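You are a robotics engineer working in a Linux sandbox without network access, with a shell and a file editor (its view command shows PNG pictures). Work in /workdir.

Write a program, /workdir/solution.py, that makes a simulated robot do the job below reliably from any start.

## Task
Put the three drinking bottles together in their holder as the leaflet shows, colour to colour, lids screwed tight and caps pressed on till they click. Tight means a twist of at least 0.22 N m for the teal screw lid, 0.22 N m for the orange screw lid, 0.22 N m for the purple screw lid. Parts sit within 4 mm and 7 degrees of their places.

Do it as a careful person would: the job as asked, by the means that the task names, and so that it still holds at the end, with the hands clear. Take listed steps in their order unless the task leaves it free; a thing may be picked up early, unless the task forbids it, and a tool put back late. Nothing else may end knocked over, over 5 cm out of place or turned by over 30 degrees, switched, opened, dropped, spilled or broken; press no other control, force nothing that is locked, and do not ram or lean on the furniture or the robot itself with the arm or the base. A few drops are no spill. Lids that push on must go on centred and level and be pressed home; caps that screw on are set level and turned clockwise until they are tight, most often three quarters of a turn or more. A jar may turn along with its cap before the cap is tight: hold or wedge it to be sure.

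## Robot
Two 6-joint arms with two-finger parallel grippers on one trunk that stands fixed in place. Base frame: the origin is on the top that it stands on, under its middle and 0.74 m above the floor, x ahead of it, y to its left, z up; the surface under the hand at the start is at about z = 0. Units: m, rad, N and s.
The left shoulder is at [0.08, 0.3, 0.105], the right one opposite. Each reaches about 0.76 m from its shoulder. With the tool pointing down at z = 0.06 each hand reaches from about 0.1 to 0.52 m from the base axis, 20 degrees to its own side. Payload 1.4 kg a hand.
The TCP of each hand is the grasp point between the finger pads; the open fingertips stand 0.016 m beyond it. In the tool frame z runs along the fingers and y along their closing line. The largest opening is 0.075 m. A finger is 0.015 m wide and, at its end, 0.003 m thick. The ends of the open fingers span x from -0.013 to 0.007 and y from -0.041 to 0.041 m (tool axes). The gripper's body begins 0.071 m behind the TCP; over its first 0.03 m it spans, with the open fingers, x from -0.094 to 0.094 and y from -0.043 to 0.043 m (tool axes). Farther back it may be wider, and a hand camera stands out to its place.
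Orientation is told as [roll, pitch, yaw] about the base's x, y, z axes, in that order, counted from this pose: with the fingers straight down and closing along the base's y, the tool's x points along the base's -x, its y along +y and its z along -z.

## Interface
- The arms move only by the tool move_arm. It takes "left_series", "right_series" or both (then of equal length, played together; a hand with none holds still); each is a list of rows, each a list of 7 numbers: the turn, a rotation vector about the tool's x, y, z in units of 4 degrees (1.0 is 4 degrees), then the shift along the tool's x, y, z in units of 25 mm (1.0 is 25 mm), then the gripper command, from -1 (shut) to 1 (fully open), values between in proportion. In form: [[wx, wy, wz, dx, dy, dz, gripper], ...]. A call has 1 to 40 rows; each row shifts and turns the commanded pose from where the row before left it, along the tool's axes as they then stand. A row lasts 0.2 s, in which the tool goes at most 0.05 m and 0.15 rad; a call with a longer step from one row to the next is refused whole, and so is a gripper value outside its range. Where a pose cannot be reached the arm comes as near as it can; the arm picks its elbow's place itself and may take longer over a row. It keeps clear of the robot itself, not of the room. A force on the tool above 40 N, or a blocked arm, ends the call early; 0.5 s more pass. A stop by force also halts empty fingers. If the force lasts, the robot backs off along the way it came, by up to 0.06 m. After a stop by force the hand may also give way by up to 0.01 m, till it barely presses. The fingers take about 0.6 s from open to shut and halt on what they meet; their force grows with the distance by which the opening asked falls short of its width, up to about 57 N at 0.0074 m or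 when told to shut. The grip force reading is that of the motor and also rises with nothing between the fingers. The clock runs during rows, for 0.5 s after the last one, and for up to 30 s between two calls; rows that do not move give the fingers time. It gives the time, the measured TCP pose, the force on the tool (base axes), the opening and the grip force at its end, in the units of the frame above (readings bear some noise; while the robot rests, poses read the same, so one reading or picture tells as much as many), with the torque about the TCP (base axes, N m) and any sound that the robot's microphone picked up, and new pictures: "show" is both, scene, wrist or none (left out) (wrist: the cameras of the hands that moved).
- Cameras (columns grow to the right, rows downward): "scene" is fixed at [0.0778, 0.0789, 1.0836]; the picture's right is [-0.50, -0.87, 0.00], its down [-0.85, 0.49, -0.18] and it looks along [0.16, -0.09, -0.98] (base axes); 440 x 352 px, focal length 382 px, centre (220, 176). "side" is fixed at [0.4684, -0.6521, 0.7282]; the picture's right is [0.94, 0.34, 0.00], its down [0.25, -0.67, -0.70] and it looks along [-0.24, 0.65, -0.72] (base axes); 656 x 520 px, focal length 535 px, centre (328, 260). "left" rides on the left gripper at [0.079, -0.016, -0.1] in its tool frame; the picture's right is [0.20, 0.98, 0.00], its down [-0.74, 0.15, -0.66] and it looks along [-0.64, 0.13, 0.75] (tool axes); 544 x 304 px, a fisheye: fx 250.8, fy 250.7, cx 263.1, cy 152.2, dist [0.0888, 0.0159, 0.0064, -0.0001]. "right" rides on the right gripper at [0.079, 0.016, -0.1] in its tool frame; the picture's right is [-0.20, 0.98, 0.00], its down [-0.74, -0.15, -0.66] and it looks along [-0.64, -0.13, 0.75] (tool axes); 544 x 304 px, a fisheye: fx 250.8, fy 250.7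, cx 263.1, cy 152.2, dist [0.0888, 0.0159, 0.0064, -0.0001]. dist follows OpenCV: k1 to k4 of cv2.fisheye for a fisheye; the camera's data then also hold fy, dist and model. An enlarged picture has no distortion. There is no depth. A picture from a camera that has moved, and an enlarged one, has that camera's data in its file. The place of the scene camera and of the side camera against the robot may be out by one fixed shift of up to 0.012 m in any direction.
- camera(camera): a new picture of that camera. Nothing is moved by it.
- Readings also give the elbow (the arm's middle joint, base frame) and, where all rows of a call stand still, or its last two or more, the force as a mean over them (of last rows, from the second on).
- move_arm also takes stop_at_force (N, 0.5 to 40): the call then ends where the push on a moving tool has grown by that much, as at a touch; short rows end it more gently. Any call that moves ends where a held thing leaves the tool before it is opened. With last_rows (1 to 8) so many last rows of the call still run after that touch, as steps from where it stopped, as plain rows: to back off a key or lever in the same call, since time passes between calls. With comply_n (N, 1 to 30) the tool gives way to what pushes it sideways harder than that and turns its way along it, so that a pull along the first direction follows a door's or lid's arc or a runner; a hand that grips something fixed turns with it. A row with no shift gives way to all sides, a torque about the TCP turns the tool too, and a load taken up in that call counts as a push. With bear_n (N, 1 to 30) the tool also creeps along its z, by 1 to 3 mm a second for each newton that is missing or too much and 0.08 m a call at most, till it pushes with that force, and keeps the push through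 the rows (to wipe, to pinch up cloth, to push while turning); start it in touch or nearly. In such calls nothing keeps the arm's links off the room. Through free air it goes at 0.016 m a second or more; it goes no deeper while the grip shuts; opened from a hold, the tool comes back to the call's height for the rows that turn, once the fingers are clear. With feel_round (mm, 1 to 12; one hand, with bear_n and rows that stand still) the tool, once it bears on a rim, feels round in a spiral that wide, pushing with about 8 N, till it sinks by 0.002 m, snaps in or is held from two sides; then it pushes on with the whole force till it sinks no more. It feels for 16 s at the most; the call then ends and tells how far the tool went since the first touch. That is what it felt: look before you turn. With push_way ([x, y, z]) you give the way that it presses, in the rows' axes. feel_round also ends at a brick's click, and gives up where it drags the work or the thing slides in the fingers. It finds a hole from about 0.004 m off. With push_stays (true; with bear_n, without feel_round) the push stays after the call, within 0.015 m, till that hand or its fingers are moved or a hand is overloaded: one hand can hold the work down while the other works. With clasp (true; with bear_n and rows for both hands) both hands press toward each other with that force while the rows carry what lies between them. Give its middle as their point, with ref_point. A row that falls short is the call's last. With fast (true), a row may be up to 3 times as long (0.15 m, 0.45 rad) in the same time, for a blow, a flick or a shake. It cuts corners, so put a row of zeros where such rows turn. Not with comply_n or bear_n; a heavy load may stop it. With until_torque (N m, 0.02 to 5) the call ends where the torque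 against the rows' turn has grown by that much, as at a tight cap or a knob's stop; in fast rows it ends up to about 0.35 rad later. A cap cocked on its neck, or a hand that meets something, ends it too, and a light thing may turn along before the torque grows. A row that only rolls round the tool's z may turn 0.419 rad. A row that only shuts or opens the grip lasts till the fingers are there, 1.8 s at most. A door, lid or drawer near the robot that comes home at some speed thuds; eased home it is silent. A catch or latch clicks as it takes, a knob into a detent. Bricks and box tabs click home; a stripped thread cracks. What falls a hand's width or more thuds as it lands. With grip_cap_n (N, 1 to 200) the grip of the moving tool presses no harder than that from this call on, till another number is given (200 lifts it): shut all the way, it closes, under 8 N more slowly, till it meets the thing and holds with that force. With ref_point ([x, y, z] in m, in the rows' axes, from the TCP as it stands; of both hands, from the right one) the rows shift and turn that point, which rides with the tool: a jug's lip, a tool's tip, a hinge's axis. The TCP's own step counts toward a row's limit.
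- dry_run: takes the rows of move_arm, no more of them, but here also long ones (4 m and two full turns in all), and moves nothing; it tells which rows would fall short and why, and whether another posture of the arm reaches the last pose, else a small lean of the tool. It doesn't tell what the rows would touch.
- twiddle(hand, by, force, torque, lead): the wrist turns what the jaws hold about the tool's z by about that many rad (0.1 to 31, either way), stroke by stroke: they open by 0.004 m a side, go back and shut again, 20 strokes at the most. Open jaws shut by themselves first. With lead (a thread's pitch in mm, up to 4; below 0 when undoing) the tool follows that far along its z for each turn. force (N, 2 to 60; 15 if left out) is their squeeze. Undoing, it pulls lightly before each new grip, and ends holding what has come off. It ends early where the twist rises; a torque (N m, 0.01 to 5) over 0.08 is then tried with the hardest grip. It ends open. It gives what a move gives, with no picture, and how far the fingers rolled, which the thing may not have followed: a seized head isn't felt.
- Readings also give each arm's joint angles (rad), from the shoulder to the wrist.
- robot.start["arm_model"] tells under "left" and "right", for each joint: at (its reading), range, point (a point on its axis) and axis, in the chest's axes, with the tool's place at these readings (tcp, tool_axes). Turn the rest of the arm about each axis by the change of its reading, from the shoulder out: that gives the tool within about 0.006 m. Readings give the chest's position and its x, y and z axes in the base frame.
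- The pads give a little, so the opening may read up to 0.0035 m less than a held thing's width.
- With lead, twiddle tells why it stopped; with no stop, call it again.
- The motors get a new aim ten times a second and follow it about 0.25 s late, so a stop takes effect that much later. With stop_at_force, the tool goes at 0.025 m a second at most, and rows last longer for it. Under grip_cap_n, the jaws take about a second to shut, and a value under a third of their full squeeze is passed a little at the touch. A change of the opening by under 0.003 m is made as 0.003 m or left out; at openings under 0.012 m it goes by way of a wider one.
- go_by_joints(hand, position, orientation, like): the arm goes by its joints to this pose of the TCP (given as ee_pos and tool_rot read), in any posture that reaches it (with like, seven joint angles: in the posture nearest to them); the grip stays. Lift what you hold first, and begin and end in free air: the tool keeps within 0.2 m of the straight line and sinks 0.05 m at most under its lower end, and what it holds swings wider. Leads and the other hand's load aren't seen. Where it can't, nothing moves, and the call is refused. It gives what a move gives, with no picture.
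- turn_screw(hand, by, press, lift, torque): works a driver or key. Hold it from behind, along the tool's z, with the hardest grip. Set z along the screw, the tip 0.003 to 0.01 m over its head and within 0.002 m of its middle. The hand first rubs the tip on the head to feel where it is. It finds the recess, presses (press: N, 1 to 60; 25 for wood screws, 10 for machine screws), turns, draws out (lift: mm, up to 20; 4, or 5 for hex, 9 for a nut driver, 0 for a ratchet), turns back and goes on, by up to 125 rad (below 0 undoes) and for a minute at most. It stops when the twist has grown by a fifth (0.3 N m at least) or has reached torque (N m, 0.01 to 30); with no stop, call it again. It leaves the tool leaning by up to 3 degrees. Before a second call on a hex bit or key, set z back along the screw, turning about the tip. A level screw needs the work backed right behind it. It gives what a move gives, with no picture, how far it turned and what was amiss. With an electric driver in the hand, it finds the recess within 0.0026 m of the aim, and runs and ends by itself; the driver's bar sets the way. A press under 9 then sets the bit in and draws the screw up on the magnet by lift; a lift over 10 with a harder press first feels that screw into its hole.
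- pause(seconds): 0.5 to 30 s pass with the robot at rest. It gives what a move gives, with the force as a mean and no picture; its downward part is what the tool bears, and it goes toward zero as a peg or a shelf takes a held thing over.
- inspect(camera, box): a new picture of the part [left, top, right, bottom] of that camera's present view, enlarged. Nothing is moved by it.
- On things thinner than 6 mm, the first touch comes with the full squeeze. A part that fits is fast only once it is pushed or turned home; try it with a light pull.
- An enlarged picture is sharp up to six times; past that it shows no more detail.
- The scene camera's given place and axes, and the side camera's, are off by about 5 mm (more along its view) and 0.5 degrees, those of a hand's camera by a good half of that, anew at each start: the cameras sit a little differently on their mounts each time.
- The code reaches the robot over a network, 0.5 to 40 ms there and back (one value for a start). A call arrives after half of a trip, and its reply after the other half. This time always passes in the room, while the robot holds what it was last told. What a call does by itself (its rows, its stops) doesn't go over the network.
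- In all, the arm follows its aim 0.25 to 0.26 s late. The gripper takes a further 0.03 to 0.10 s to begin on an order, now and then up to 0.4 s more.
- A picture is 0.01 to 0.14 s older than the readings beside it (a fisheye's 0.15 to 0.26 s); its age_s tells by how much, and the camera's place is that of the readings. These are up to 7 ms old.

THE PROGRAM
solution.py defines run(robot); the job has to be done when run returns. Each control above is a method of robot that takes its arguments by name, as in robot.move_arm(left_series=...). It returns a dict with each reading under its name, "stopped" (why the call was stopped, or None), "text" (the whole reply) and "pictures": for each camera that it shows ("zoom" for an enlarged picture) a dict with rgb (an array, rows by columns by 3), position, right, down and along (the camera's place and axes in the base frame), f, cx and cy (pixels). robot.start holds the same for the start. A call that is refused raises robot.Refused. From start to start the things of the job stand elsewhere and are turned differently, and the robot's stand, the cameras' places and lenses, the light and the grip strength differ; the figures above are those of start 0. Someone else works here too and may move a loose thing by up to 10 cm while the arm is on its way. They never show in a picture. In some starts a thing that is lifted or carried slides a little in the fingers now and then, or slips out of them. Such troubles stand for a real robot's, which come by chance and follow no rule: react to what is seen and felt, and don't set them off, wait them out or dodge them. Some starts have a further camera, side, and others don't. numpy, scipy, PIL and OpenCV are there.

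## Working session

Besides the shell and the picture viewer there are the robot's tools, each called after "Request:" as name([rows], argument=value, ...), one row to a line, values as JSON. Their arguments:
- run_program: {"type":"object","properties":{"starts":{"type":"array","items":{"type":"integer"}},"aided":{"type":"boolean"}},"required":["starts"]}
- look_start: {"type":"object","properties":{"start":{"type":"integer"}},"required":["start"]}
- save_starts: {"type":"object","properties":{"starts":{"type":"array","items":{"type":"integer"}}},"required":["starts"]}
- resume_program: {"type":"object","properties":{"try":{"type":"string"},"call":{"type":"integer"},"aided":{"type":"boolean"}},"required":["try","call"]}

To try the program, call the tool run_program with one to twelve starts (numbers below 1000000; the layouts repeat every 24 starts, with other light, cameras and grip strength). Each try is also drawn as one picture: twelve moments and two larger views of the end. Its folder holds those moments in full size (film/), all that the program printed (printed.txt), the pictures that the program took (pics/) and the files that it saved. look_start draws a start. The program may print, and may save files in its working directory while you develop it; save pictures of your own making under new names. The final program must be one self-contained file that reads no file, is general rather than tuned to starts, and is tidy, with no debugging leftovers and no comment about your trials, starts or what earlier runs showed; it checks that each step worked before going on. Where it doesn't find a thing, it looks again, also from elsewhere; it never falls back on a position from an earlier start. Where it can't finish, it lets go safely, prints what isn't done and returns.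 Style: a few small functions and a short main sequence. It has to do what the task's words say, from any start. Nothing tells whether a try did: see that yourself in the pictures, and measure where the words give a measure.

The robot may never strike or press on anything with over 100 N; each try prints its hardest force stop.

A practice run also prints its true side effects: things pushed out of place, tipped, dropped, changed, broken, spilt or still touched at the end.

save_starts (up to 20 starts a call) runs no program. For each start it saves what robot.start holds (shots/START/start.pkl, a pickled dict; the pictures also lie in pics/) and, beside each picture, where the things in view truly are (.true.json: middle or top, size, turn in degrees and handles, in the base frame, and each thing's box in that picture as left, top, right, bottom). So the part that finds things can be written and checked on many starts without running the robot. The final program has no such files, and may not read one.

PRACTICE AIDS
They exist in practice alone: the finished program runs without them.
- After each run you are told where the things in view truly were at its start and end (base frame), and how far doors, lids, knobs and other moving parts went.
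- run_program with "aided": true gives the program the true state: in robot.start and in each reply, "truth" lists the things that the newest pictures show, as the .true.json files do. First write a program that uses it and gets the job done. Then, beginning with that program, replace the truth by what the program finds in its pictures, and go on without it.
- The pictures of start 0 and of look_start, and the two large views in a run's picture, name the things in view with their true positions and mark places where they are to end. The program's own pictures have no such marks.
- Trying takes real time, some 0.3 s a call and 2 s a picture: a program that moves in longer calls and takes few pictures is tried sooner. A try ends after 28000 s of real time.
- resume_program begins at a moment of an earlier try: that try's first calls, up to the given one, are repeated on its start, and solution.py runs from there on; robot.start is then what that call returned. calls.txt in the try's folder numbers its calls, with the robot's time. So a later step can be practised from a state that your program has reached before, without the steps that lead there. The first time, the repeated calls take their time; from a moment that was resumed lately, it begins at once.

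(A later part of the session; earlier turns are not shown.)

```bash
cd /workdir && cat src/p4_vision.py
```

```text
# ---------------------------------------------------------------------------------------------- seeing

PAINTS = {"teal": ((160, 0.25, 0.04), (200, 1, 9)), "orange": ((5, 0.5, 0.06), (31, 1, 9)),
          "purple": ((250, 0.22, 0.04), (300, 1, 9)), "wood": ((20, 0.18, 0.2), (45, 0.6, 9)),
          "white": ((0, 0, 0.45), (360, 0.25, 9)), "dark": ((0, 0, 0), (360, 0.6, 0.6))}


def contrast(a, b):
    """Product of two colour differences, in which hue counts more than brightness."""
    grey_a, grey_b = a.mean(-1), b.mean(-1)
    return 3 * (a * b).sum(-1) - 8 * grey_a * grey_b


class View:
    """A picture, the camera frame that took it, and the arms as they stood."""

    def __init__(self, world, picture, camera, offset):
        self.world, self.camera, self.offset = world, camera, offset
        self.rgb, self.lens = picture["rgb"], picture.get("dist")
        self.focal = np.array([picture["f"], picture.get("fy", picture["f"])])
        self.centre = np.array([picture["cx"], picture["cy"]]) - 0.5
        self.size = np.array(self.rgb.shape[1::-1])
        self.image = cv2.GaussianBlur(self.rgb.astype(np.float32), (0, 0), 0.7)
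        self.refresh()

    def refresh(self):
        self.pose = self.camera.pose() @ self.offset
        self.eye, self.inverse = self.pose[:3, 3], inv(self.pose)
        balls = np.vstack([np.c_[arm.balls(arm.q, arm.width)] for arm in self.world.arms] + [POSTS])
        self.balls = balls[norm(balls[:, :3] - self.eye, axis=1) > 0.055]
        self.doubt = self.camera.jacobian() @ self.world.belief.P @ self.camera.jacobian().T

    def own_covariance(self, T):
        """The camera's share in the doubt about where a thing at pose T will show."""
        return adjoint(inv(T)) @ self.doubt @ adjoint(inv(T)).T

    def pixels(self, points):
        ahead = carry(self.inverse, points)
        if self.lens is None:
            return ahead[..., :2] / np.maximum(ahead[..., 2:], MM) * self.focal + self.centre
        off = angle_between(ahead, Z)[..., None]
        return unit(ahead[..., :2]) * off * np.polyval([*self.lens[::-1], 1], off ** 2) * self.focal + self.centre

    def pixel_size(self, point):
        return norm(point - self.eye) / self.focal[0]

    def shows(self, points, but=None):
        """Which points lie in the picture with nothing known in front of them."""
        pixels = self.pixels(points)
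        seen = np.all((pixels > 3) & (pixels < self.size - 4), axis=1)
        seen[seen] = in_sight(self.world, self.eye, points[seen], self.balls, but)
        return seen

    def outline(self, thing, T, spacing):
        """The thing's edges at pose T: their points, pixels, normals and groups, and which of them show."""
        points, directions, groups = thing.shape.edges(carry(inv(T), self.eye[None])[0], spacing)
        pixels = self.pixels(carry(T, points))
        along = unit(self.pixels(carry(T, points + directions * 1e-4)) - pixels)
        return points, pixels, along[:, ::-1] * [1, -1], groups, self.shows(carry(T, points), thing)

    def marks(self, thing, T):
        """For each of the thing's paints, the pixels at which it should show."""
        eye = carry(inv(T), self.eye[None])[0]
        for paint, marks in thing.shape.marks.items():
            marks = carry(T, marks[~thing.shape.hides(marks, eye)])
            marks = marks[self.shows(marks, thing)]
            if len(marks) > 3:
                yield paint or thing.paint, self.pixels(marks)

    def sample(self, layer, pixels):
        at = pixels.astype(np.float32).reshape(len(pixels), -1, 2)
        values = cv2.remap(layer, at[..., 0], at[..., 1], cv2.INTER_LINEAR, borderMode=cv2.BORDER_REPLICATE)
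        return values.reshape(pixels.shape[:-1] + layer.shape[2:])

    def paints(self):
        _, saturation, value = cv2.split(cv2.cvtColor(self.image[::4, ::4].copy(), cv2.COLOR_RGB2HSV))
        pale = saturation <= max(0.4, np.percentile(saturation, 20))
        white = np.median(self.image[::4, ::4][pale & (value >= np.percentile(value[pale], 75))], 0)
        hsv = cv2.cvtColor(self.image / (white + 1), cv2.COLOR_RGB2HSV)
        return {name: cv2.inRange(hsv, *limits) for name, limits in PAINTS.items()}

    def grain(self):
        """Edge strength, and its direction as cosine and sine of the doubled angle."""
        dx, dy = (cv2.Sobel(self.image, -1, *order) / (4 * self.image.mean(-1, keepdims=True) + 100)
                  for order in ((1, 0), (0, 1)))
        xx, xy, yy = contrast(dx, dx), contrast(dx, dy), contrast(dy, dy)
        return np.array([xx + yy, xx - yy, 2 * xy]) / (xx + yy + 0.012)

    def nearest_edges(self, pixels, normals, sigma):
        """For each pixel, how far along its normal the likeliest edge lies, and how clear that is."""
        offsets = np.arange(-int(2 * sigma) - 2, int(2 * sigma) + 2.1, 0.5)
        line = pixels[:, None] + normals[:, None] * offsets[:, None]
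        colours = sum(self.sample(self.image, line + k * normals[:, None, ::-1] * [1, -1]) for k in (-1, 0, 1)) / 3
        change, offsets = colours[:, 4:] - colours[:, :-4], offsets[2:-2]
        slope = np.sqrt(np.maximum(contrast(change, change), 1e-6))
        relative = slope / ((colours[:, 4:] + colours[:, :-4]).mean(-1) / 2 + 25)
        clear = relative ** 2 / (relative ** 2 + 0.07 ** 2) * np.sqrt(slope / slope.max(1, keepdims=True))
        before, here, after = slope[:, :-2], slope[:, 1:-1], slope[:, 2:]
        clear, offsets = clear[:, 1:-1] * (here >= before) * (here > after), offsets[1:-1]
        best = np.arange(len(pixels)), (clear * np.exp(-0.5 * (offsets / sigma) ** 2)).argmax(1)
        vertex = 0.25 * (before - after)[best] / np.minimum((before + after - 2 * here)[best], -1e-6)
        return offsets[best[1]] + np.clip(vertex, -0.5, 0.5), clear[best]


def in_sight(world, eye, points, balls, but=None):
    """Which points neither the arms nor a known thing hide from the eye."""
    things = [thing for thing in world.things if thing.found and thing is not but]
    bounds = np.vstack([*((*thing.middle(), thing.shape.reach) for thing in things), balls + [0, 0, 0, 1.5 * MM]])
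    along = unit(points - eye) @ (bounds[:, :3] - eye).T
    passes = ((bounds[:, :3] - eye) ** 2).sum(1) - along ** 2 < bounds[:, 3] ** 2
    seen = ~(passes & (along > 0) & (along < norm(points - eye, axis=1)[:, None]))[:, len(things):].any(1)
    for thing, near in zip(things, passes.T):
        near = near & seen
        if near.any():
            T = inv(thing.pose())
            seen[near] = ~thing.shape.hides(carry(T, points[near]), carry(T, eye[None])[0])
    return seen


class Fit:
    """A thing's outline fitted to a picture, starting near a pose whose covariance is given."""

    def __init__(self, view, thing, start, covariance, step):
        self.thing, self.start, self.step, self.quality = thing, start, step, 0
        size = view.pixel_size(carry(start, thing.shape.middle[None])[0])
        finest = max(1, 0.3 * MM / size)
        prior = inv(covariance + np.diag(spread(0.2, 0.2) ** 2))
        for sigma in finest * np.array([4, 3, 2.2, 1.6, 1.2, 1, 1]):
            self.pose = stepped(start, self.step)
            spacing = max(3 * size, thing.shape.reach / 60, MM)
            points, pixels, normals, groups, seen = view.outline(thing, self.pose, spacing)
            self.share = seen.mean()
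            if seen.sum() < 20:
                return
            points, pixels, normals, groups = points[seen], pixels[seen], normals[seen], groups[seen]
            moved = view.pixels(carry(self.pose, points + 1e-5 * np.eye(3)[:, None])) - pixels
            J = (moved * normals).sum(-1).T * 1e5
            J = np.c_[J, np.cross(points, J)]
            gaps, clear = view.nearest_edges(pixels, normals, sigma)
            gaps, members = gaps + J @ self.step, groups[:, None] == np.unique(groups)
            for k in range(4):
                weights = clear / (1 + ((gaps - J @ self.step) / (sigma * (0.7 if k else 2))) ** 2) ** 2
                weights /= (0.7 * sigma) ** 2
                shared = (J * weights[:, None]).T @ members
                bias = shared / (weights @ members + (0.3 * finest) ** -2)
                self.information = (J * weights[:, None]).T @ J - bias @ shared.T
                self.pull = J.T @ (weights * gaps) - bias @ ((weights * gaps) @ members)
                self.step = solve(self.information + prior, self.pull)
        self.pose, self.surprise = stepped(start, self.step), np.sqrt(self.step @ prior @ self.step)
        self.edges = np.mean(clear * np.exp(-0.5 * ((gaps - J @ self.step) / finest) ** 2))
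        self.painted = min((view.sample(view.paints[paint], marks).mean() / 255
                            for paint, marks in view.marks(thing, self.pose)), default=0.6)
        self.quality = self.edges * min(1, 0.3 + self.painted) * len(gaps) / (len(gaps) + 5)
        if thing.kind == "basket":
            self.quality = self.edges * len(gaps) / (len(gaps) + 5) * slotted(view, thing, self.pose)


def slotted(view, basket, T):
    """A factor for a basket's fit: over 1 if the 18 slots show in its wall, under 1 if they do not."""
    eye = carry(inv(T), view.eye[None])[0]
    height, angle = grid((0.025, 0.031, 0.045, 0.051), np.arange(-55, 56, 2.5) * DEG + np.arctan2(eye[1], eye[0])).T
    wall = 0.0203 * radial(angle) + height[:, None] * Z
    seen = ~basket.shape.hides(wall, eye) & view.shows(carry(T, wall), basket)
    if seen.mean() < 0.25:
        return 0.85
    before, here, after = (np.log(view.sample(view.image, view.pixels(carry(T @ spin(Z, turn), wall[seen]))).mean(1) + 10)
                           for turn in (-10 * DEG, 0, 10 * DEG))
    ripple = np.clip(here - (before + after) / 2, -0.3, 0.3)
    return 0.5 + abs(np.mean(ripple * np.exp(18j * angle[seen]))) / np.sqrt(np.mean(ripple ** 2) / 2 + 0.012 ** 2)


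def slide_over(view, thing, start, covariance, layers):
    """Slide the thing's outline over the picture; the best score and the step that gives it."""
    middle = thing.shape.middle
    size = view.pixel_size(carry(start, middle[None])[0])
    _, pixels, normals, _, seen = view.outline(thing, start, max(3 * size, thing.shape.reach / 14))
    if seen.sum() < 10:
        return 0, np.zeros(6)
    centre, *nudged = view.pixels(carry(stepped(start, np.vstack([np.zeros(6), 1e-5 * np.eye(6)])), middle[None]))
    H = (np.vstack(nudged) - centre).T * 1e5
    scatter = H @ covariance @ H.T + 4 * np.eye(2)
    stride = max(1, int(0.8 * MM / size))
    span = np.minimum(3 * np.sqrt(np.diag(scatter)) / stride, 90).astype(int)
    x, y = normals[seen].T / np.sqrt(seen.sum() + 0.3 * (~seen).sum())
    probes = [("cosine", pixels[seen], x * x - y * y), ("sine", pixels[seen], 2 * x * y)]
    probes += [(paint, marks, np.full(len(marks), 0.3 / len(marks) / len(thing.shape.marks)))
               for paint, marks in view.marks(thing, start)]
    score, window = np.zeros(2 * span[::-1] + 1, np.float32), (2 * span + 1).tolist()
    for name, places, weights in probes:
        layer = layers(name, stride)
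        for place, weight in zip(((places + 0.5) / stride - 0.5).tolist(), weights.tolist()):
            cv2.scaleAdd(cv2.getRectSubPix(layer, window, place), weight, score, score)
    shifts = grid(*(np.arange(-n, n + 1) * stride for n in span))
    score = score.T.ravel() - 0.004 * (shifts @ inv(scatter) * shifts).sum(1)
    return score.max(), covariance @ H.T @ solve(scatter, shifts[score.argmax()])


def best_fits(view, thing, starts, count, unexplained=1):
    """Fits of the thing from those starts (poses with their covariances) that match the picture best."""
    @functools.cache
    def layers(name, stride):
        grain = {"cosine": view.grain[1], "sine": view.grain[2]}
        layer = grain[name] * stride ** 0.5 if name in grain else view.paints[name] / np.float32(255)
        layer = cv2.resize(layer * unexplained, None, fx=1 / stride, fy=1 / stride, interpolation=cv2.INTER_AREA)
        return cv2.GaussianBlur(layer, (0, 0), 1.2)

    slid = sorted(((*slide_over(view, thing, *start, layers), start) for start in starts), key=lambda s: -s[0])
    return [Fit(view, thing, *start, step) for score, step, start in slid[:count] if score > 0.2]


def learn(view, thing, fit):
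    soften = inv(np.eye(6) + fit.information @ np.diag(spread(0.15, 0.25) ** 2))
    pull = fit.pull + fit.information @ (step_between(thing.pose(), fit.pose) - fit.step)
    view.world.belief.update(thing.jacobian_against(view.camera), soften @ fit.information, soften @ pull)
    thing.fit = fit
    view.refresh()


def track(view, thing, least=0.35):
    """Fit a known thing, weigh the trust in it and let the belief learn from it. True if it shows."""
    start, detail = thing.pose(), thing.shape.radius / view.pixel_size(thing.middle())
    share = view.outline(thing, start, thing.shape.reach / 10)[-1].mean()
    if share < 0.15 or detail < 4 or view.pixel_size(thing.middle()) > 2.5 * MM:
        return False
    H = thing.jacobian_against(view.camera)
    covariance = H @ view.world.belief.P @ H.T
    leans = [covariance[k] / np.sqrt(covariance[k, k]) for k in (3, 4) if covariance[k, k] > (3 * DEG) ** 2]
    steps = [np.zeros(6)] + [lean * size for lean in leans for size in (-2, -1, 1, 2)]
    fits = best_fits(view, thing, [(stepped(start, step), covariance) for step in steps], 2)
    fit = max((f for f in fits if f.surprise < 6 and f.share > 0.6 * share), key=lambda f: f.quality, default=None)
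    thing.fit = fit
    evidence = (fit.quality if fit else 0) - (0.52 if thing.kind == "basket" else 0.45)
    thing.trust = min(thing.trust + evidence * min(1, 1.5 * share) * min(1, detail / 20 + (evidence > 0)), 0.45)
    if fit and fit.quality >= least:
        learn(view, thing, fit)
    return bool(fit) and fit.quality >= least


def resting_poses(thing, spot, upset):
    """Poses in which the thing may rest round a spot; upset ones lie on their side or stand on their head."""
    shape = thing.shape
    if thing.kind == "holder":
        turn, aside = grid(np.arange(-28, 29, 4) * DEG, (-0.07, 0, 0.07)).T
        return pose([*spot, 0]) @ spin(Z, turn) @ slide(Y, aside)
    if thing.kind == "leaflet":
        offsets = grid((-0.06, 0, 0.06), np.arange(-0.14, 0.15, 0.07), [0.133])
        return pose([*spot, 0] + offsets) @ spin(Y, -59.5 * DEG)
    leans = [(0, 0)]
    if thing.kind in ("lid", "cap"):
        leans += [(turn, 18 * DEG) for turn in around(6)]
    if thing.kind in ("bottle", "basket") or upset and thing.kind != "cup":
        leans += [(turn, np.pi / 2) for turn in around(48 if thing.kind == "straw" else 20)]
    if upset and thing.kind not in ("straw", "cup"):
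        leans += [(0, np.pi)]
    turn, lean = np.array(leans).T
    middle = pose([*spot, 0]) @ slide(Z, resting_height(shape, np.cos(lean)))
    return middle @ spin(Z, turn) @ spin(Y, lean) @ pose(-shape.middle)


def resting_height(shape, upright):
    """Height of the middle of a round part at rest, half a board over the table; upright is its axis' z."""
    lowest = np.multiply.outer(np.sqrt(1 - np.minimum(upright ** 2, 1)), shape.corners[:, 0]) \
        - np.multiply.outer(upright, shape.corners[:, 1] - shape.height / 2)
    return 4 * MM + lowest.max(-1)


def unexplained_part(view):
    """A mask of the pixels that neither the arms nor a known thing cover."""
    mask = np.ones(view.size[::-1], np.uint8)
    for thing in view.world.things:
        if thing.found and thing.paint != "dark" and isinstance(thing.shape, Turned):
            pixels = view.pixels(carry(thing.pose(), thing.shape.hull()[:, :3]))
            hull = cv2.convexHull(np.clip(pixels, -3000, 3000).astype(np.int32))
            cv2.polylines(cv2.fillConvexPoly(mask, hull, 0), [hull], True, 0, 3 + int(8 * MM / view.pixel_size(thing.middle())))
    for *centre, radius in view.balls[carry(view.inverse, view.balls[:, :3])[:, 2] > 0.05]:
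        size = (radius + 0.012 * norm(centre - view.eye)) / view.pixel_size(centre)
        cv2.circle(mask, np.clip(view.pixels(np.array([centre]))[0], -3000, 3000).astype(int), int(size), 0, -1)
    return mask.astype(np.float32)


def likely_spots(view, thing, unexplained, count):
    """Places on the table where unexplained edges and the thing's colour come together."""
    low, high = view.world.table
    xs, ys = (np.arange(a, b, 5 * MM) for a, b in zip(low, high))
    paint = cv2.dilate(view.paints[thing.paint], np.ones((5, 5), np.uint8)) / np.float32(255)
    busy = cv2.GaussianBlur(paint * (view.grain[0] + 0.3 * bool(thing.colour)) * unexplained, (0, 0), 2)
    heights = {"straw": (0.06, 0.08, 0.1, 0.12, 0.14), "bottle": (0.03, 0.06), "basket": (0.03, 0.06),
               "leaflet": (0.133,)}.get(thing.kind, (0.03,))
    cells = grid(xs, ys, heights)
    heat = view.sample(busy, view.pixels(cells).reshape(len(xs), -1, 2)).ravel()
    heat[heat > 0.05] *= view.shows(cells[heat > 0.05])
    heat, cells = heat.reshape(-1, len(heights)).mean(1), grid(xs, ys)
    width = min(thing.shape.reach, 1.5 * thing.shape.radius) / 0.01
    heat = cv2.GaussianBlur(heat.reshape(len(xs), -1), (0, 0), width, borderType=cv2.BORDER_CONSTANT)
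    peaks = np.flatnonzero((heat == cv2.dilate(heat, np.ones((7, 7), np.uint8))) & (heat > 0.03))
    return cells[peaks[np.argsort(-heat.ravel()[peaks])][:count]]


def resting_covariance(thing, T):
    """How far a thing at rest may be from one of its resting poses, in its own axes."""
    wander = min(7 + thing.shape.reach * 100, 20)
    sigma = {"holder": spread([wander, wander, 0.3], [0.2, 0.2, 3]),
             "leaflet": spread([wander, wander, 10], [1, 2, 3])}.get(thing.kind, spread([wander, wander, 4], 6))
    A = adjoint(inv(T) @ pose(carry(T, thing.shape.middle[None])[0]))
    return A * sigma ** 2 @ A.T


def search(view, things, upset=False):
    """Look for missing things in a picture; where several would fit one place, the best fit takes it."""
    if all(thing.found for thing in things):
        return
    unexplained, fits = unexplained_part(view), []
    for thing in {(thing.name, thing.shape): thing for thing in things if not thing.found}.values():
        for spot in likely_spots(view, thing, unexplained, 14 if thing.kind in ("basket", "straw", "cup") else 4):
            starts = [(T, resting_covariance(thing, T) + view.own_covariance(T))
                      for T in resting_poses(thing, spot, upset)]
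            fits += best_fits(view, thing, starts, 3, unexplained)
    view.fits = fits
    for fit in sorted((f for f in fits if f.quality > 0.35 and f.share > 0.35), key=lambda f: -f.quality * f.share ** 0.3):
        thing = next((t for t in things if (t.name, t.shape) == (fit.thing.name, fit.thing.shape) and not t.found), None)
        T = set_down(fit, view.eye)
        if thing and has_room(view, thing, T, unexplained):
            thing.reset(T, spread(0, 0))
            view.world.belief.P[thing.slot, thing.slot] = resting_covariance(thing, T)
            thing.trust = 0
            thing.found = track(view, thing, least=0.57 if thing.kind == "basket" else 0.5)
            unexplained = unexplained_part(view)


def set_down(fit, eye):
    """The fitted pose, slid along the line of sight till the thing rests on the table or a board."""
    middle, start = (carry(T, fit.thing.shape.middle[None])[0] for T in (fit.pose, fit.start))
    rest = resting_height(fit.thing.shape, fit.pose[2, 2]) if isinstance(fit.thing.shape, Turned) else start[2]
    return pose((middle - eye) * (rest - middle[2]) / (middle - eye)[2]) @ fit.pose


def has_room(view, thing, T, unexplained):
    """Whether a thing at T keeps out of the known ones, and out of their part of the picture."""
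    _, pixels, _, _, seen = view.outline(thing, T, thing.shape.reach / 10)
    middle = carry(T, thing.shape.middle[None])
    apart = np.all(cdist(middle, POSTS[:, :3]) > POSTS[:, 3] + 0.7 * thing.shape.radius) and all(
        other.shape.bulk(carry(inv(other.pose()), middle)) > 0.4 * thing.shape.radius
        for other in view.world.things if other.found and {other.kind, thing.kind} != {"basket", "cup"})
    return apart and seen.mean() > 0.35 and view.sample(unexplained, pixels[seen]).mean() > 0.5
```

```bash
cd /workdir && cat src/p5_plan.py src/p6_world.py
```

```text
# ---------------------------------------------------------------------------------------------- planning

PATH_MARGIN = 0.018


def clearance(world, arm, q, width, load=None, skip=(), floor_scale=1):
    """For each row of joint angles, the least gap between the arm with its load and all else."""
    centres, radii = arm.balls(q, width, load)
    shape, points = centres.shape[:-1], centres.reshape(-1, 3)
    past_elbow = np.indices(shape)[-1].ravel() >= 5
    gap = (world.walls - points[:, :2]).min(1)
    for thing in world.things:
        if thing.found and thing not in skip and not thing.rides_on(arm):
            near = np.flatnonzero(cdist(points, [thing.middle()])[:, 0] < thing.shape.reach + 0.07)
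            gap[near] = np.minimum(gap[near], thing.shape.distance(carry(inv(thing.pose()), points[near])))
    other = world.other(arm)
    fixed = np.vstack([POSTS, np.c_[other.balls(other.q, other.width)]])
    fixed = fixed[fixed[:, 3] > 3 * MM]
    near = (cdist(points, fixed[::5, :3]).min(1) < 0.18) & past_elbow
    gap[near] = np.minimum(gap[near], (cdist(points[near], fixed[:, :3]) - fixed[:, 3]).min(1, initial=1))
    above = centres[..., 5:, 2] - radii[5:] - world.floor
    return np.minimum(gap.reshape(shape) - radii, floor_scale * above.min(-1, keepdims=True)).min(-1)


def find_path(world, arm, goal):
    """A free way in joint space: straight if that is clear, else by raised or random points."""
    ends = np.array([arm.q, goal])
    gaps = functools.partial(clearance, world, arm, width=arm.width, load=arm.carried())
    end_gaps, end_places = gaps(ends), arm.tool_at(ends)[:, :3, 3]

    @functools.cache
    def clear(a, b):
        q = arm.sweep(points[a], points[b], 0.012)
        wanted = (end_gaps - 2 * MM + 0.2 * cdist(arm.tool_at(q)[:, :3, 3], end_places)).min(1)
        return np.all(gaps(q) >= np.minimum(wanted, PATH_MARGIN))

    rise = np.linspace(0, 1, 30)[:, None]
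    detours = -0.7 * rise ** 0.7 * np.eye(6)[1] + 0.45 * rise * world.random.normal(size=(30, 6))
    points = np.clip(np.vstack([ends[0] + detours, ends[1] + detours]), LOWEST - 0.03, HIGHEST + 0.03)
    points[[0, 30]] = ends
    lengths = cdist(points, points)
    routes = sorted(itertools.product(range(30), range(30, 60)),
                    key=lambda r: lengths[0, r[0]] + lengths[r] + lengths[r[1], 30])
    for a, b in routes:
        legs = [(i, j) for i, j in ((0, a), (a, b), (b, 30)) if i != j]
        if all(clear(*leg) for leg in sorted(legs, key=lambda leg: leg == (a, b))):
            return np.vstack([arm.sweep(points[i], points[j], 0.04) for i, j in legs])
    raise Trouble(f"no free way for the {arm.name} arm")


def travel(world, arm, goal):
    if norm(goal - arm.q) > 0.03 and arm.follow(find_path(world, arm, goal), rest=2):
        raise Trouble(f"the {arm.name} arm was stopped on its way: {arm.reply['stopped']}")


# ---------------------------------------------------------------------------------------------- the world

BOARD, OVER_ALL, SURE = 0.008, 0.17, 0.28


class World:
    """The robot and all that is known of the table."""

    def __init__(self, robot):
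        self.robot, self.belief, self.random = robot, Belief(), np.random.default_rng(0)
        self.arms = [Arm(self.belief, robot, name) for name in ("left", "right")]
        self.scene = Frame(self.belief, frame_of(robot.start["pictures"]["scene"]), spread(8, 0.5))
        self.holder, self.leaflet = Thing(self.belief, "holder"), Thing(self.belief, "leaflet")
        self.parts = {kind: [Thing(self.belief, kind, None if kind in ("basket", "straw") else colour)
                             for colour in COLOURS] for kind in SEATS}
        self.needed = [self.holder, self.leaflet, *itertools.chain(*self.parts.values())]
        self.things = self.needed + [Thing(self.belief, "cup") for _ in COLOURS]
        self.table = np.array([[-0.04, -0.7], [0.72, 0.85]])
        self.floor, self.walls, self.upset = OVER_ALL, np.array([0.5, 0.5]), False

    def other(self, arm):
        return self.arms[arm is self.arms[0]]

    def overview(self):
        """The scene camera's picture, put together from nine enlarged ones."""
        first = self.robot.start["pictures"]["scene"]
        height, width = first["rgb"].shape[:2]
        tiles = [[self.robot.inspect(camera="scene", box=[j * width / 3, i * height / 3, (j + 1) * width / 3,
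                                                          (i + 1) * height / 3])["pictures"]["zoom"]["rgb"]
                  for j in range(3)] for i in range(3)]
        rgb = np.vstack([np.hstack([cv2.resize(tile, (width, height)) for tile in row]) for row in tiles])
        return View(self, {"rgb": rgb, **{k: 3 * first[k] for k in ("f", "cx", "cy")}}, self.scene, pose())

    def wide_view(self, arm):
        picture = self.robot.camera(camera=arm.name)["pictures"][arm.name]
        return View(self, picture, arm.camera, inv(arm.reading @ arm.mount) @ frame_of(picture))

    def close_view(self, arm, points):
        """A picture enlarged round some points, from a hand's camera or, with no arm, from the scene camera."""
        name, camera = (arm.name, arm.camera) if arm else ("scene", self.scene)
        whole = View(self, self.robot.start["pictures"][name], camera, pose())
        pixels = np.clip(whole.pixels(points), 0, whole.size)
        half = np.clip(np.ptp(pixels, axis=0).max() / 2 + 15, 45, 150) * np.ones(2) if arm else whole.size / 12
        middle = np.clip((pixels.max(0) + pixels.min(0)) / 2, half, whole.size - half)
        picture = self.robot.inspect(camera=name, box=np.r_[middle - half, middle + half].tolist())["pictures"]["zoom"]
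        return View(self, picture, camera, inv(arm.reading @ arm.mount) @ frame_of(picture) if arm else pose())

    def follow_things(self, view, first=()):
        """Track the known things in a picture, and return those that show."""
        rest = sorted((t for t in self.things if t not in first), key=lambda t: t.paint in ("white", "dark"))
        shown = [thing for thing in [*first, *rest] if thing.found and track(view, thing)]
        for thing in self.things:
            thing.found = thing.found and (thing.trust > -0.05 or thing.parent is not None)
        return shown

    def take_in(self, view):
        """Track the known things in a picture and search it for the missing ones."""
        self.follow_things(view)
        if not all(thing.found for thing in self.needed):
            search(view, [self.holder])
            search(view, [self.leaflet])
            for paint in (*COLOURS, "white", "dark"):
                search(view, [thing for thing in self.things if thing.paint == paint], self.upset)

    def look_at(self, arm, things, points=None):
        """Close looks from the hand's camera and from the scene camera; the things that either one shows."""
        if points is None:
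            points = np.vstack([carry(thing.pose(), thing.shape.hull()[:, :3]) for thing in things])
        return {thing for eye in (arm, None) for thing in self.follow_things(self.close_view(eye, points), things)}

    def mark_out(self):
        """Bound the table and the walls, which are laid out round the holder."""
        if self.holder.found and self.walls[1] == 0.5:
            x, y, _ = self.holder.middle()
            self.table = np.array([[-0.04, y - 0.57], [x + 0.38, y + 0.6]])
            self.walls = np.array([x + 0.39, y + 0.6])


def park(world, arm):
    travel(world, arm, PARKED)


def move_to_see(world, points, weights):
    """Bring the camera of either hand to where it sees most of these weighted points; returns that arm."""
    choices = []
    for arm in world.arms:
        q = world.random.uniform([-1.9, -0.8, 0.6, 0, -1.1, -1.6], [1.9, 1.3, 2.7, 1.45, 1.1, 1.6], (2500, 6))
        eyes = arm.tool_at(q) @ arm.mount
        q, eyes = (a[(eyes[:, 2, 2] < -0.35) & (eyes[:, 2, 3] > OVER_ALL + 0.04)] for a in (q, eyes))
        x, y, z = np.moveaxis(carry(inv(eyes), points), -1, 0)
        distance = np.sqrt(x * x + y * y + z * z)
        steep = eyes[:, 2, 3, None] / distance
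        worth = weights * (np.abs(x) < 0.8 * z) * (np.abs(y + 0.25 * z) < 0.27 * z) \
            * np.exp(-((distance - 0.3) / 0.25) ** 2 - ((steep - 0.75) / 0.25) ** 2)
        best = np.argsort(-worth.sum(1))[:40]
        other = world.other(arm)
        balls = np.vstack([POSTS, np.c_[other.balls(PARKED, WIDE)]])
        for k in best[clearance(world, arm, q[best], arm.width) > 0.025][:12]:
            seen = in_sight(world, eyes[k, :3, 3], points, balls)
            choices.append((worth[k] @ seen * (1 - 0.04 * norm(q[k] - arm.q)), arm, q[k]))
    for _, arm, q in sorted(choices, key=lambda choice: -choice[0]):
        with contextlib.suppress(Trouble):
            park(world, world.other(arm))
            travel(world, arm, q)
            return arm
    raise Trouble("no place to look from")


def survey(world):
    """Look, from above and then with the hands' cameras, until the place of every part is sure."""
    world.floor = OVER_ALL
    view = world.overview()
    world.take_in(view)
    world.mark_out()
    cells = grid(*(np.arange(a, b, 0.02) for a, b in zip(*world.table)), [0.03])
    unseen = 1 - 0.8 * view.shows(cells)
    world.bare = bare_table(view)
    for _ in range(25):
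        doubtful = [t for t in world.needed if t.found and t.trust < SURE and not t.parent]
        if doubtful:
            thing = min(doubtful, key=lambda t: t.trust)
            points = carry(thing.pose(), thing.shape.hull()[:, :3])
            world.follow_things(world.close_view(None, points))
            if thing.found and thing.trust < SURE:
                arm = move_to_see(world, thing.middle()[None] + thing.shape.reach * Z / 2, 1)
                world.follow_things(world.close_view(arm, points))
        elif not all(thing.found for thing in world.needed):
            view = world.wide_view(move_to_see(world, cells, unseen))
            world.take_in(view)
            world.mark_out()
            unseen *= 1 - 0.8 * view.shows(cells) * (norm(cells - view.eye, axis=1) < 0.55)
        else:
            break
    for arm in world.arms:
        park(world, arm)
    world.floor = BOARD


def bare_table(view):
    """Points on the table, each with the radius within which the picture shows no board or other thing."""
    xs, ys = (np.arange(a, b, 0.01) for a, b in zip(*view.world.table))
    cells = grid(xs, ys, [0])
    plain = view.shows(cells) & (view.sample(view.paints["white"], view.pixels(cells)) > 250)
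    room = cv2.distanceTransform(np.pad(plain.reshape(len(xs), -1), 1).astype(np.uint8), cv2.DIST_L2, 5)
    return cells, 0.01 * room[1:-1, 1:-1].ravel()
```

```bash
cd /workdir && cat src/p7_grasp.py src/p8_skills.py dev/harness.py dev/x6.py dev/x7.py dev/x1.py
```

```text
# ---------------------------------------------------------------------------------------------- grasps

# For each part, the heights on its axis at which it may be held, and its width there.
HOLDS = {"bottle": ((0.078, 0.06), 0.058), "basket": ((0.069,), 0.0476), "lid": ((0.021, 0.028), 0.057),
         "straw": ((0.145,), 0.014), "cap": ((0.023, 0.029), 0.039)}
SPINS = spin(Z, around(48))
STAND_OFF, LIFT = 0.06, 0.06
MOST_GIVE, CAP_PUSH, LID_PUSH = 0.125, 25, 34


def opening_for(part):
    return min(HOLDS[part.kind][1] + 0.022, WIDE)


def grips_on(arm, part):
    """Poses of the tool in the part's axes, with the fingers across it, and how much each is disliked."""
    heights = HOLDS[part.kind][0]
    height, tilt, back = grid(heights, np.arange(-150, 151, 10) * DEG, (0, 6 * MM)).T
    grips = slide(Z, height) @ spin(Y, np.pi - tilt) @ slide(Z, -back)
    hand = arm.links[-1][1]
    free = (part.shape.distance(carry(grips, hand[:, :3])) - hand[:, 3]).min(1) > 8 * MM
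    dislike = ((tilt - 30 * DEG) / (60 * DEG)) ** 2 / 2 + 0.3 * (height != heights[0]) + 0.6 * (back > 0)
    return grips[free], dislike[free]


def hold_costs(world, arm, part, T, grips, rise, force=0):
    """For each spin of the part at pose T and each grip, the cost of holding it there and above; inf if that fails."""
    tool = (T @ SPINS)[:, None] @ grips
    q = arm.joints_for(np.array([tool, tool @ slide(Z, -STAND_OFF), slide(Z, rise / 2) @ tool, slide(Z, rise) @ tool]))
    room, costs = slack(q).min(0), np.full(tool.shape[:2], np.inf)
    able = (room > 0.03) & (tool[..., 2, 3] - np.abs(tool[..., 2, 1]) * opening_for(part) / 2 > world.floor)
    if able.any():
        gap = clearance(world, arm, q[:3, able], opening_for(part), skip=[part], floor_scale=4).min(0)
        bent = np.abs(q[0, able, 4:]) @ [0.25, 0.1] + np.maximum(0, 1 - room[able] / 0.15) ** 2
        aim = arm.strained(q[0, able], downward(force))
        give = norm(arm.tool_at(aim)[:, :3, 3] - tool[able][:, :3, 3], axis=1) / MOST_GIVE
        costs[able] = np.where((gap > 2.5 * MM) & (give < 1) & (slack(aim) > -0.05),
                               bent + give ** 2 + 4 * np.maximum(0, 1 - gap / 0.015) ** 2, np.inf)
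    return costs


def seat_costs(world, part, T, arm, grips):
    """The costs of putting a part at its place; a lid needs room for a turn, and a cap a firm arm."""
    costs = hold_costs(world, arm, part, T, grips, SEATS[part.kind].clear + 0.03, CAP_PUSH * (part.kind == "cap"))
    return np.mean([np.roll(costs, k, 0) for k in range(7 if part.kind == "lid" else 1)], 0)


def table_costs(world, part, T, arm, grips):
    return hold_costs(world, arm, part, T, grips, LIFT)


def plan_move(world, part, start, end_costs):
    """The cheapest way to take a part from a pose: the cost, the arm, the grip and the part's spin at the start."""
    plans = []
    for arm in world.arms:
        grips, costs = grips_on(arm, part)
        at_start = table_costs(world, part, start, arm, grips)
        costs = costs + at_start.min(0)
        able = np.isfinite(costs)
        if able.any():
            costs[able] += end_costs(arm, grips[able]).min(0)
        k = costs.argmin()
        plans.append((costs[k], arm, grips[k], SPINS[at_start[:, k].argmin()]))
    return min(plans, key=lambda plan: plan[0])


def stopovers(world, part):
    """Poses on the bare table, in random order, in which a part may be put down for a new grip."""
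    cells, room = world.bare
    near = (cells[:, 0] > 0.1) & (cells[:, 0] < 0.5) & (np.abs(cells[:, 1]) < 0.5) & (room > 0.025)
    for cell in world.random.permutation(cells[near]):
        lean = world.random.choice({"bottle": (0, 90, 90), "basket": (0, 0, 86)}.get(part.kind, (0,))) * DEG
        T = pose(cell + (resting_height(part.shape, np.cos(lean)) - BOARD / 2) * Z) \
            @ spin(Z, world.random.uniform(0, 2 * np.pi)) @ spin(Y, lean) @ pose(-part.shape.middle)
        hull = carry(T, part.shape.hull()[:, :3])
        beneath = cdist(carry(T, np.outer((0, 0.5, 1), Z * part.shape.height))[:, :2], cells[:, :2]).argmin(1)
        if room[beneath].min() > 0.02 and all(t.shape.bulk(carry(inv(t.pose()), hull)).min() > 0.02
                                              for t in world.things if t.found and t is not part):
            yield T


def plan_stopover(world, part, goal, first_leg):
    """The best of some stopovers from which the part can go to its goal; first_leg prices the way there."""
    best, usable = (np.inf, None, None), 0
    for T in itertools.islice(stopovers(world, part), 150):
        leg = first_leg(T)
        if leg[0] < best[0]:
            cost = leg[0] + plan_move(world, part, T, functools.partial(seat_costs, world, part, goal))[0]
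            best = min(best, (cost, leg, T), key=lambda choice: choice[0])
        usable += np.isfinite(best[0])
        if usable > 25:
            break
    return best


def plan_stroke(world, lid):
    """The arm, and the tool's poses in the bottle's axes, for the best clockwise stroke on a lid."""
    grips = slide(Z, SEATS["lid"].height + 0.026) @ spin(Y, np.pi - np.arange(0, 41, 5) * DEG)
    best = (0, None, None)
    for arm in world.arms:
        worth = np.maximum(1 - hold_costs(world, arm, lid, lid.parent.pose(), grips, 0, LID_PUSH) / 2.5, -100)
        runs = np.cumsum([np.roll(worth, k, 0) for k in range(26)], 0)
        length, first, grip = np.unravel_index(runs.argmax(), runs.shape)
        if length >= 3 and runs.max() > best[0]:
            best = runs.max(), arm, SPINS[first - np.arange(length + 1)] @ grips[grip]
    if best[1] is None:
        raise Trouble(f"no room to turn the {lid.name}")
    return best[1:]


# ---------------------------------------------------------------------------------------------- handling

def reach_for(world, arm, part, anchor, grip):
    """Bring the open fingers round a part, with two looks on the way; the grip is given in the anchor's axes."""
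    planned = anchor.pose()
    arm.set_fingers(opening_for(part))
    travel(world, arm, arm.joints_for(planned @ grip @ slide(Z, -STAND_OFF)))
    for back in (0.025, 0):
        if part not in world.look_at(arm, [part]):
            part.trust = min(part.trust, 0.1)
            raise Trouble(f"the {part.name} does not show where it was")
        if arm.glide(spun_like(anchor.pose(), planned) @ grip @ slide(Z, -back)):
            raise Trouble(f"the hand met something on its way to the {part.name}")
    if norm(step_between(arm.tool.pose(), spun_like(anchor.pose(), planned) @ grip)[:3]) > 1.5 * MM:
        arm.glide(spun_like(anchor.pose(), planned) @ grip)


def close_on(arm, part):
    arm.set_fingers(0)
    note("width", arm.width, arm.reply[f"{arm.name}_finger_force"])
    if abs(arm.width - HOLDS[part.kind][1] + 2 * MM) > 7 * MM:
        part.trust = 0
        raise Trouble(f"the fingers closed to {arm.width / MM:.0f} mm on the {part.name}")


def pick(world, arm, part, grip):
    """Grip a part and lift it. From then on it rides with the tool, centred between the fingers."""
    reach_for(world, arm, part, part, grip)
    close_on(arm, part)
    if part.shape is SHAPES["sleeved straw"]:
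        sleeve = Thing(world.belief, "sleeve")
        sleeve.reset(part.pose(), spread(1, 1))
        part.shape, sleeve.found, sleeve.trust = SHAPES["straw"], True, SURE
        world.things.append(sleeve)
    held = inv(arm.tool.pose()) @ part.pose()
    centre = carry(held, inv(held)[2, 3] * Z[None])[0]
    held = pose(centre * [1, 0, 1], np.cross(held[:3, 2], held[:3, 2] * [1, 0, 1])) @ pose(-centre) @ held
    part.reset(held, spread(0, 0), arm.tool)
    part.loosen_in(arm.tool.pose(), spread([2, 0.6, 2], [1.5, 2.5, 1.5]))
    arm.load = part
    carry_to(arm, slide(Z, LIFT) @ part.pose())


def check_hold(arm):
    if arm.width < HOLDS[arm.load.kind][1] - 0.009:
        raise Trouble(f"the {arm.load.name} slipped out of the fingers")


def carry_to(arm, T, **options):
    """Move the held part along a straight line to a pose."""
    stopped = arm.glide(spun_like(T, arm.load.pose()) @ inv(arm.load.local), **options)
    check_hold(arm)
    if stopped:
        raise Trouble(f"the {arm.load.name} met something: {stopped}")


def bring_over(world, arm, T, costs, rise):
    """Carry the held part to a point over a pose, turned as the costs favour."""
    travel(world, arm, arm.joints_for(slide(Z, rise) @ T @ SPINS[costs.argmin()] @ inv(arm.load.local)))
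    check_hold(arm)


def misfit(part, T):
    """How far a part is beside and above a pose, and how far it leans from it."""
    here = inv(T) @ part.pose()
    return norm(here[:2, 3]), here[2, 3], angle_between(here[:3, 2], Z)


def watch(world, arm, *others):
    """Look at the held part, which may have slid in the fingers, and at what lies round its foot."""
    part = arm.load
    for slid in (1, 6, 15):
        part.loosen_in(arm.tool.pose(), slid * spread([0.5, 0.05, 0.5], [0.1, 0.7, 0.1]))
        shown = world.look_at(arm, [part, *others], part.pose()[:3, 3] + 0.04 * grid(*[(-1, 1)] * 3))
        if part in shown:
            return shown
    raise Trouble(f"the {part.name} does not show in the fingers")


def line_up(world, arm, seat, local, height, tolerance):
    """Hold the part about that high over its place, and correct and look until it is centred and level."""
    part = arm.load
    for _ in range(5):
        for sink in np.linspace(3 * MM, 0, 5):
            carry_to(arm, seat.pose() @ local @ slide(Z, height + sink))
            beside, above, _ = misfit(part, seat.pose() @ local)
            if beside < 0.7 * tolerance and above < height + 5 * MM:
                break
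        watch(world, arm, seat)
        beside, above, lean = misfit(part, seat.pose() @ local)
        note("line up", np.array([beside / MM, above / MM, lean / DEG]))
        if beside < tolerance and lean < 1.2 * DEG:
            return


def touch_down(arm, T):
    """Lower the held part a little beyond a pose, so that it bears lightly on what it meets, and ease off."""
    carry_to(arm, slide(Z, -6 * MM) @ T, push=downward(0), spacing=0.012)
    arm.follow([arm.q], push=downward(0))


def insert(world, arm, seat, local):
    """Line the held part up with its seat and lower it in; where it lands on the rim, try anew."""
    part, heights = arm.load, SEATS[arm.load.kind]
    seat.loosen(spread([0.5, 0.5, 0.2], 0.2))
    if seat not in watch(world, arm, seat) and world.holder not in world.look_at(arm, [world.holder]):
        world.holder.trust = min(world.holder.trust, 0.1)
        raise Trouble(f"the {seat.name} does not show where it was")
    if heights.clear - heights.fit > 8 * MM:
        line_up(world, arm, seat, local, heights.clear + 6 * MM, 2 * MM)
    trial = max(heights.fit - 0.012, heights.leave)
    for _ in range(5):
        line_up(world, arm, seat, local, heights.fit + 4 * MM, (2 if part.kind == "basket" else 0.7) * MM)
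        touch_down(arm, seat.pose() @ local @ slide(Z, trial))
        seat.loosen(spread([0.3, 0.3, 0.1], 0.2))
        watch(world, arm, seat)
        beside, above, lean = misfit(part, seat.pose() @ local)
        note("trial", np.array([beside / MM, above / MM, lean / DEG]), truth_of(part.kind))
        if above < (heights.fit + trial) / 2 or part.kind == "cap":
            if trial > heights.leave:
                touch_down(arm, seat.pose() @ local @ slide(Z, heights.leave))
            return
    raise Trouble(f"the {part.name} does not go in")


def let_go(arm, local, parent=None):
    """Open the fingers and back away along them; the part is expected to settle at that pose."""
    part, arm.load = arm.load, None
    arm.set_fingers(opening_for(part))
    part.reset(local, spread([1.5, 1.5, 3], 1.5), parent)
    arm.glide(arm.tool.pose() @ slide(Z, -STAND_OFF))


# ---- development harness
import sys, pickle, io, time, os
sys.path[:0] = ['/workdir/dev', '/workdir/tools']
from base import Rec
from dbg import short, overlay
np.set_printoptions(precision=4, suppress=True, linewidth=200)
LOG = open('notes.txt', 'a')
ROBOT = None
def note(*a):
    print(f'[{len(ROBOT.log) - 1 + ROBOT.base}]', *a, file=LOG, flush=True)
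class _P(pickle.Pickler):
    def persistent_id(s, o):
        if o is ROBOT: return ('robot', 0)
        if isinstance(o, type) and globals().get(o.__name__) is o and o.__module__ == __name__: return ('cls', o.__name__)
        if isinstance(o, Shape): return ('shape', [k for k, v in SHAPES.items() if v is o][0])
        if isinstance(o, Fit): return ('none', 0)
class _U(pickle.Unpickler):
    def persistent_load(s, p): return {'robot': lambda: ROBOT, 'cls': lambda: globals()[p[1]], 'shape': lambda: SHAPES[p[1]], 'none': lambda: None}[p[0]]()
def checkpoint(world, tag, *extra):
    n = len(ROBOT.log) - 1 + ROBOT.base
    _P(open(f'ck_{tag}.pkl', 'wb')).dump((n, ROBOT.start, world, extra)); note('checkpoint', tag)
def restore(path):
    n, start, world, extra = _U(open(path, 'rb')).load(); ROBOT.base = n; ROBOT.start = start
    for a in world.arms: a.aim = getattr(a, 'aim', a.reading)
    return (world, *extra)
_follow_things = World.follow_things
os.makedirs('ov', exist_ok=True)
def _ft(self, view, first=()):
    for t in self.things: t.fit = None
    r = _follow_things(self, view, first)
    cam = 'scene' if view.camera is self.scene else 'hand'
    note('  see', cam, ' '.join(f"{short(t)}{'' if t in r else '!'}:{t.fit.quality * 100:.0f}" if t.fit else f'{short(t)}:none' for t in self.things if t.fit or t in first))
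    cv2.imwrite(f'ov/{len(ROBOT.log) - 1 + ROBOT.base:04d}.jpg', overlay(view, 1))
    return r
World.follow_things = _ft
_follow = Arm.follow
def _fo(self, path, rest=1, **o):
    r = _follow(self, path, rest, **o)
    if len(path) or r or 'sound' in self.reply['text']:
        path = path if len(path) else [self.q]
        e = step_between(self.frames(path[-1])[-1], self.reading); R = self.reading[:3, :3]
        note('  move', self.name, len(path), 'err', (R @ e[:3] / MM).round(1), (R @ e[3:] / DEG).round(1), 'F', self.reply[self.name + '_wrist_force'], 'T', self.reply[self.name + '_torque'], 'w', self.width, 'push' if o.get('push') is not None else '', [l[:110] for l in self.reply['text'].split('\n') if not l.startswith(('clock', 'left', 'right', 'chest', 'stops so'))] or '')
    return r
Arm.follow = _fo
def start_dev(robot):
    global ROBOT
    ROBOT = Rec(robot); ROBOT.base = 0
    return ROBOT
def end_dev():
    slim = [(n, k, {a: b for a, b in r.items() if a != 'pictures'} if i and not KEEP else r, dt) for i, (n, k, r, dt) in enumerate(ROBOT.log)]
    pickle.dump(slim, open('log.pkl', 'wb'))
KEEP = False

def truth_of(*names):
    for n, k, r, _ in ROBOT.log[::-1]:
        if 'truth' in r and r.get('pictures'):
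            return [(t['name'], t['centre'], t['yaw'], t['tilt']) for t in r['truth'] if any(x in t['name'] for x in names)]
def tell(robot, arm):
    robot.camera(camera=arm.name); note([t[1:] for t in truth_of('teal drinking', 'teal screw', 'holder')])
def run(robot):
    robot = start_dev(robot)
    try:
        world, arm, part = restore('/workdir/runs/012_start5/ck_lidon.pkl')
        bottle = world.parts['bottle'][0]
        arm.follow([arm.q], push=downward(0))
        let_go(world, arm, bottle); park(world, arm)
        arm, stroke = plan_stroke(world, part, bottle)
        note(arm.name, len(stroke), stroke[0][:3, 2])
        first = bottle.pose() @ stroke[0]
        arm.set_fingers(WIDE)
        travel(world, arm, arm.joints_for(first @ slide(Z, -STAND_OFF)))
        for back in (0.025, 0):
            world.look_at(arm, [part, bottle])
            arm.glide(bottle.pose() @ stroke[0] @ slide(Z, -back))
        note(part.local[:3, 2:].T)
        for k, force in enumerate([6] * 7 + [6, 12, 20, 28, 28]):
            arm.glide(bottle.pose() @ stroke[0])
            arm.set_fingers(0)
            path = arm.joints_for(bottle.pose() @ stroke)
            for half in np.array_split(path, 3) if k > 6 else [path]:
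                arm.follow(half, push=downward(force), rest=2); tell(robot, arm)
            arm.follow(path[-1:], push=downward(0))
            arm.set_fingers(WIDE)
            arm.follow(path[::-1])
        world.look_at(arm, [part, bottle]); note(part.local[:3, 2:].T)
        arm.glide(arm.tool.pose() @ slide(Z, -STAND_OFF))
        world.look_at(arm, [part, bottle]); note(part.local[:3, 2:].T)
        park(world, arm)
        checkpoint(world, 'screwed')
    finally:
        end_dev()
def bring(world, part, seat, local):
    goal = seat.pose() @ local
    costs = functools.partial(seat_costs, world, part, goal)
    cost, arm, grip, turn = plan_move(world, part, part.pose(), costs)
    note('plan', part.name, cost, arm.name, grip[:3, 2:].T.ravel())
    pick(world, arm, part, turn @ grip)
    bring_over(world, arm, goal, costs(arm, inv(part.local)[None]), SEATS[part.kind].clear + .03)
    insert(world, arm, seat, local)
    return arm
def run(robot):
    global CAP_PUSH
    CAP_PUSH = 15
    robot = start_dev(robot)
    try:
        world, = restore('/workdir/runs/017_start5/ck_screwed.pkl')
        lid = world.parts['lid'][0]; lid.reset(slide(Z, .103), spread(1, 1), lid.parent)
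        part = world.parts['straw'][0]; local = slide(Z, -.092)
        arm = bring(world, part, lid, local)
        note(misfit(part, lid.pose() @ local))
        let_go(arm, local, lid); world.look_at(arm, [part, lid]); note(part.local[:3, 2:].T, truth_of('straw', 'teal screw'))
        park(world, arm)
        checkpoint(world, 'straw')
        part = world.parts['cap'][0]; local = slide(Z, .029)
        arm = bring(world, part, lid, local)
        checkpoint(world, 'cap', arm, part)
        for f in (5, 9, 13, 17, 21):
            arm.press(f); watch(world, arm, lid); note(f, misfit(part, lid.pose() @ local), truth_of('teal dust', 'teal screw'))
        let_go(arm, local, lid); world.look_at(arm, [part, lid]); note(part.local[:3, 2:].T)
    finally:
        end_dev()
def run(robot):
    robot = start_dev(robot)
    try:
        world = World(robot)
        for arm in world.arms:
            up = arm.q - 0.6 * np.eye(6)[1]
            arm.follow(np.vstack([arm.sweep(arm.q, up, 0.03), arm.sweep(up, PARKED, 0.04)]))
        survey(world)
        note([(short(t), round(t.trust, 2)) for t in world.things])
        checkpoint(world, 'survey')
        part = world.parts['bottle'][0]; local = pose(POCKETS['teal']); goal = world.holder.pose() @ local
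        t0 = time.time()
        cost, arm, grip, turn = plan_move(world, part, part.pose(), lambda arm, grips: seat_costs(world, arm, part, goal, grips))
        note('plan', cost, arm.name, grip[:3, 2:].T.ravel(), time.time() - t0)
        pick(world, arm, part, grip, turn)
        put(world, arm, world.holder, local)
        checkpoint(world, 'hover', arm)
        for h in (0.028, 0.02, 0.012, 0.008, 0.004, 0, -0.004, -0.008):
            carry_to(arm, world.holder.pose() @ local @ slide(Z, h), rest=2)
            note(misfit(part, world.holder.pose() @ local))
        let_go(world, arm, world.holder)
        world.look_at(arm, [part]); note(part.local[:3, 2:].T)
        park(world, arm)
    finally:
        end_dev()
```

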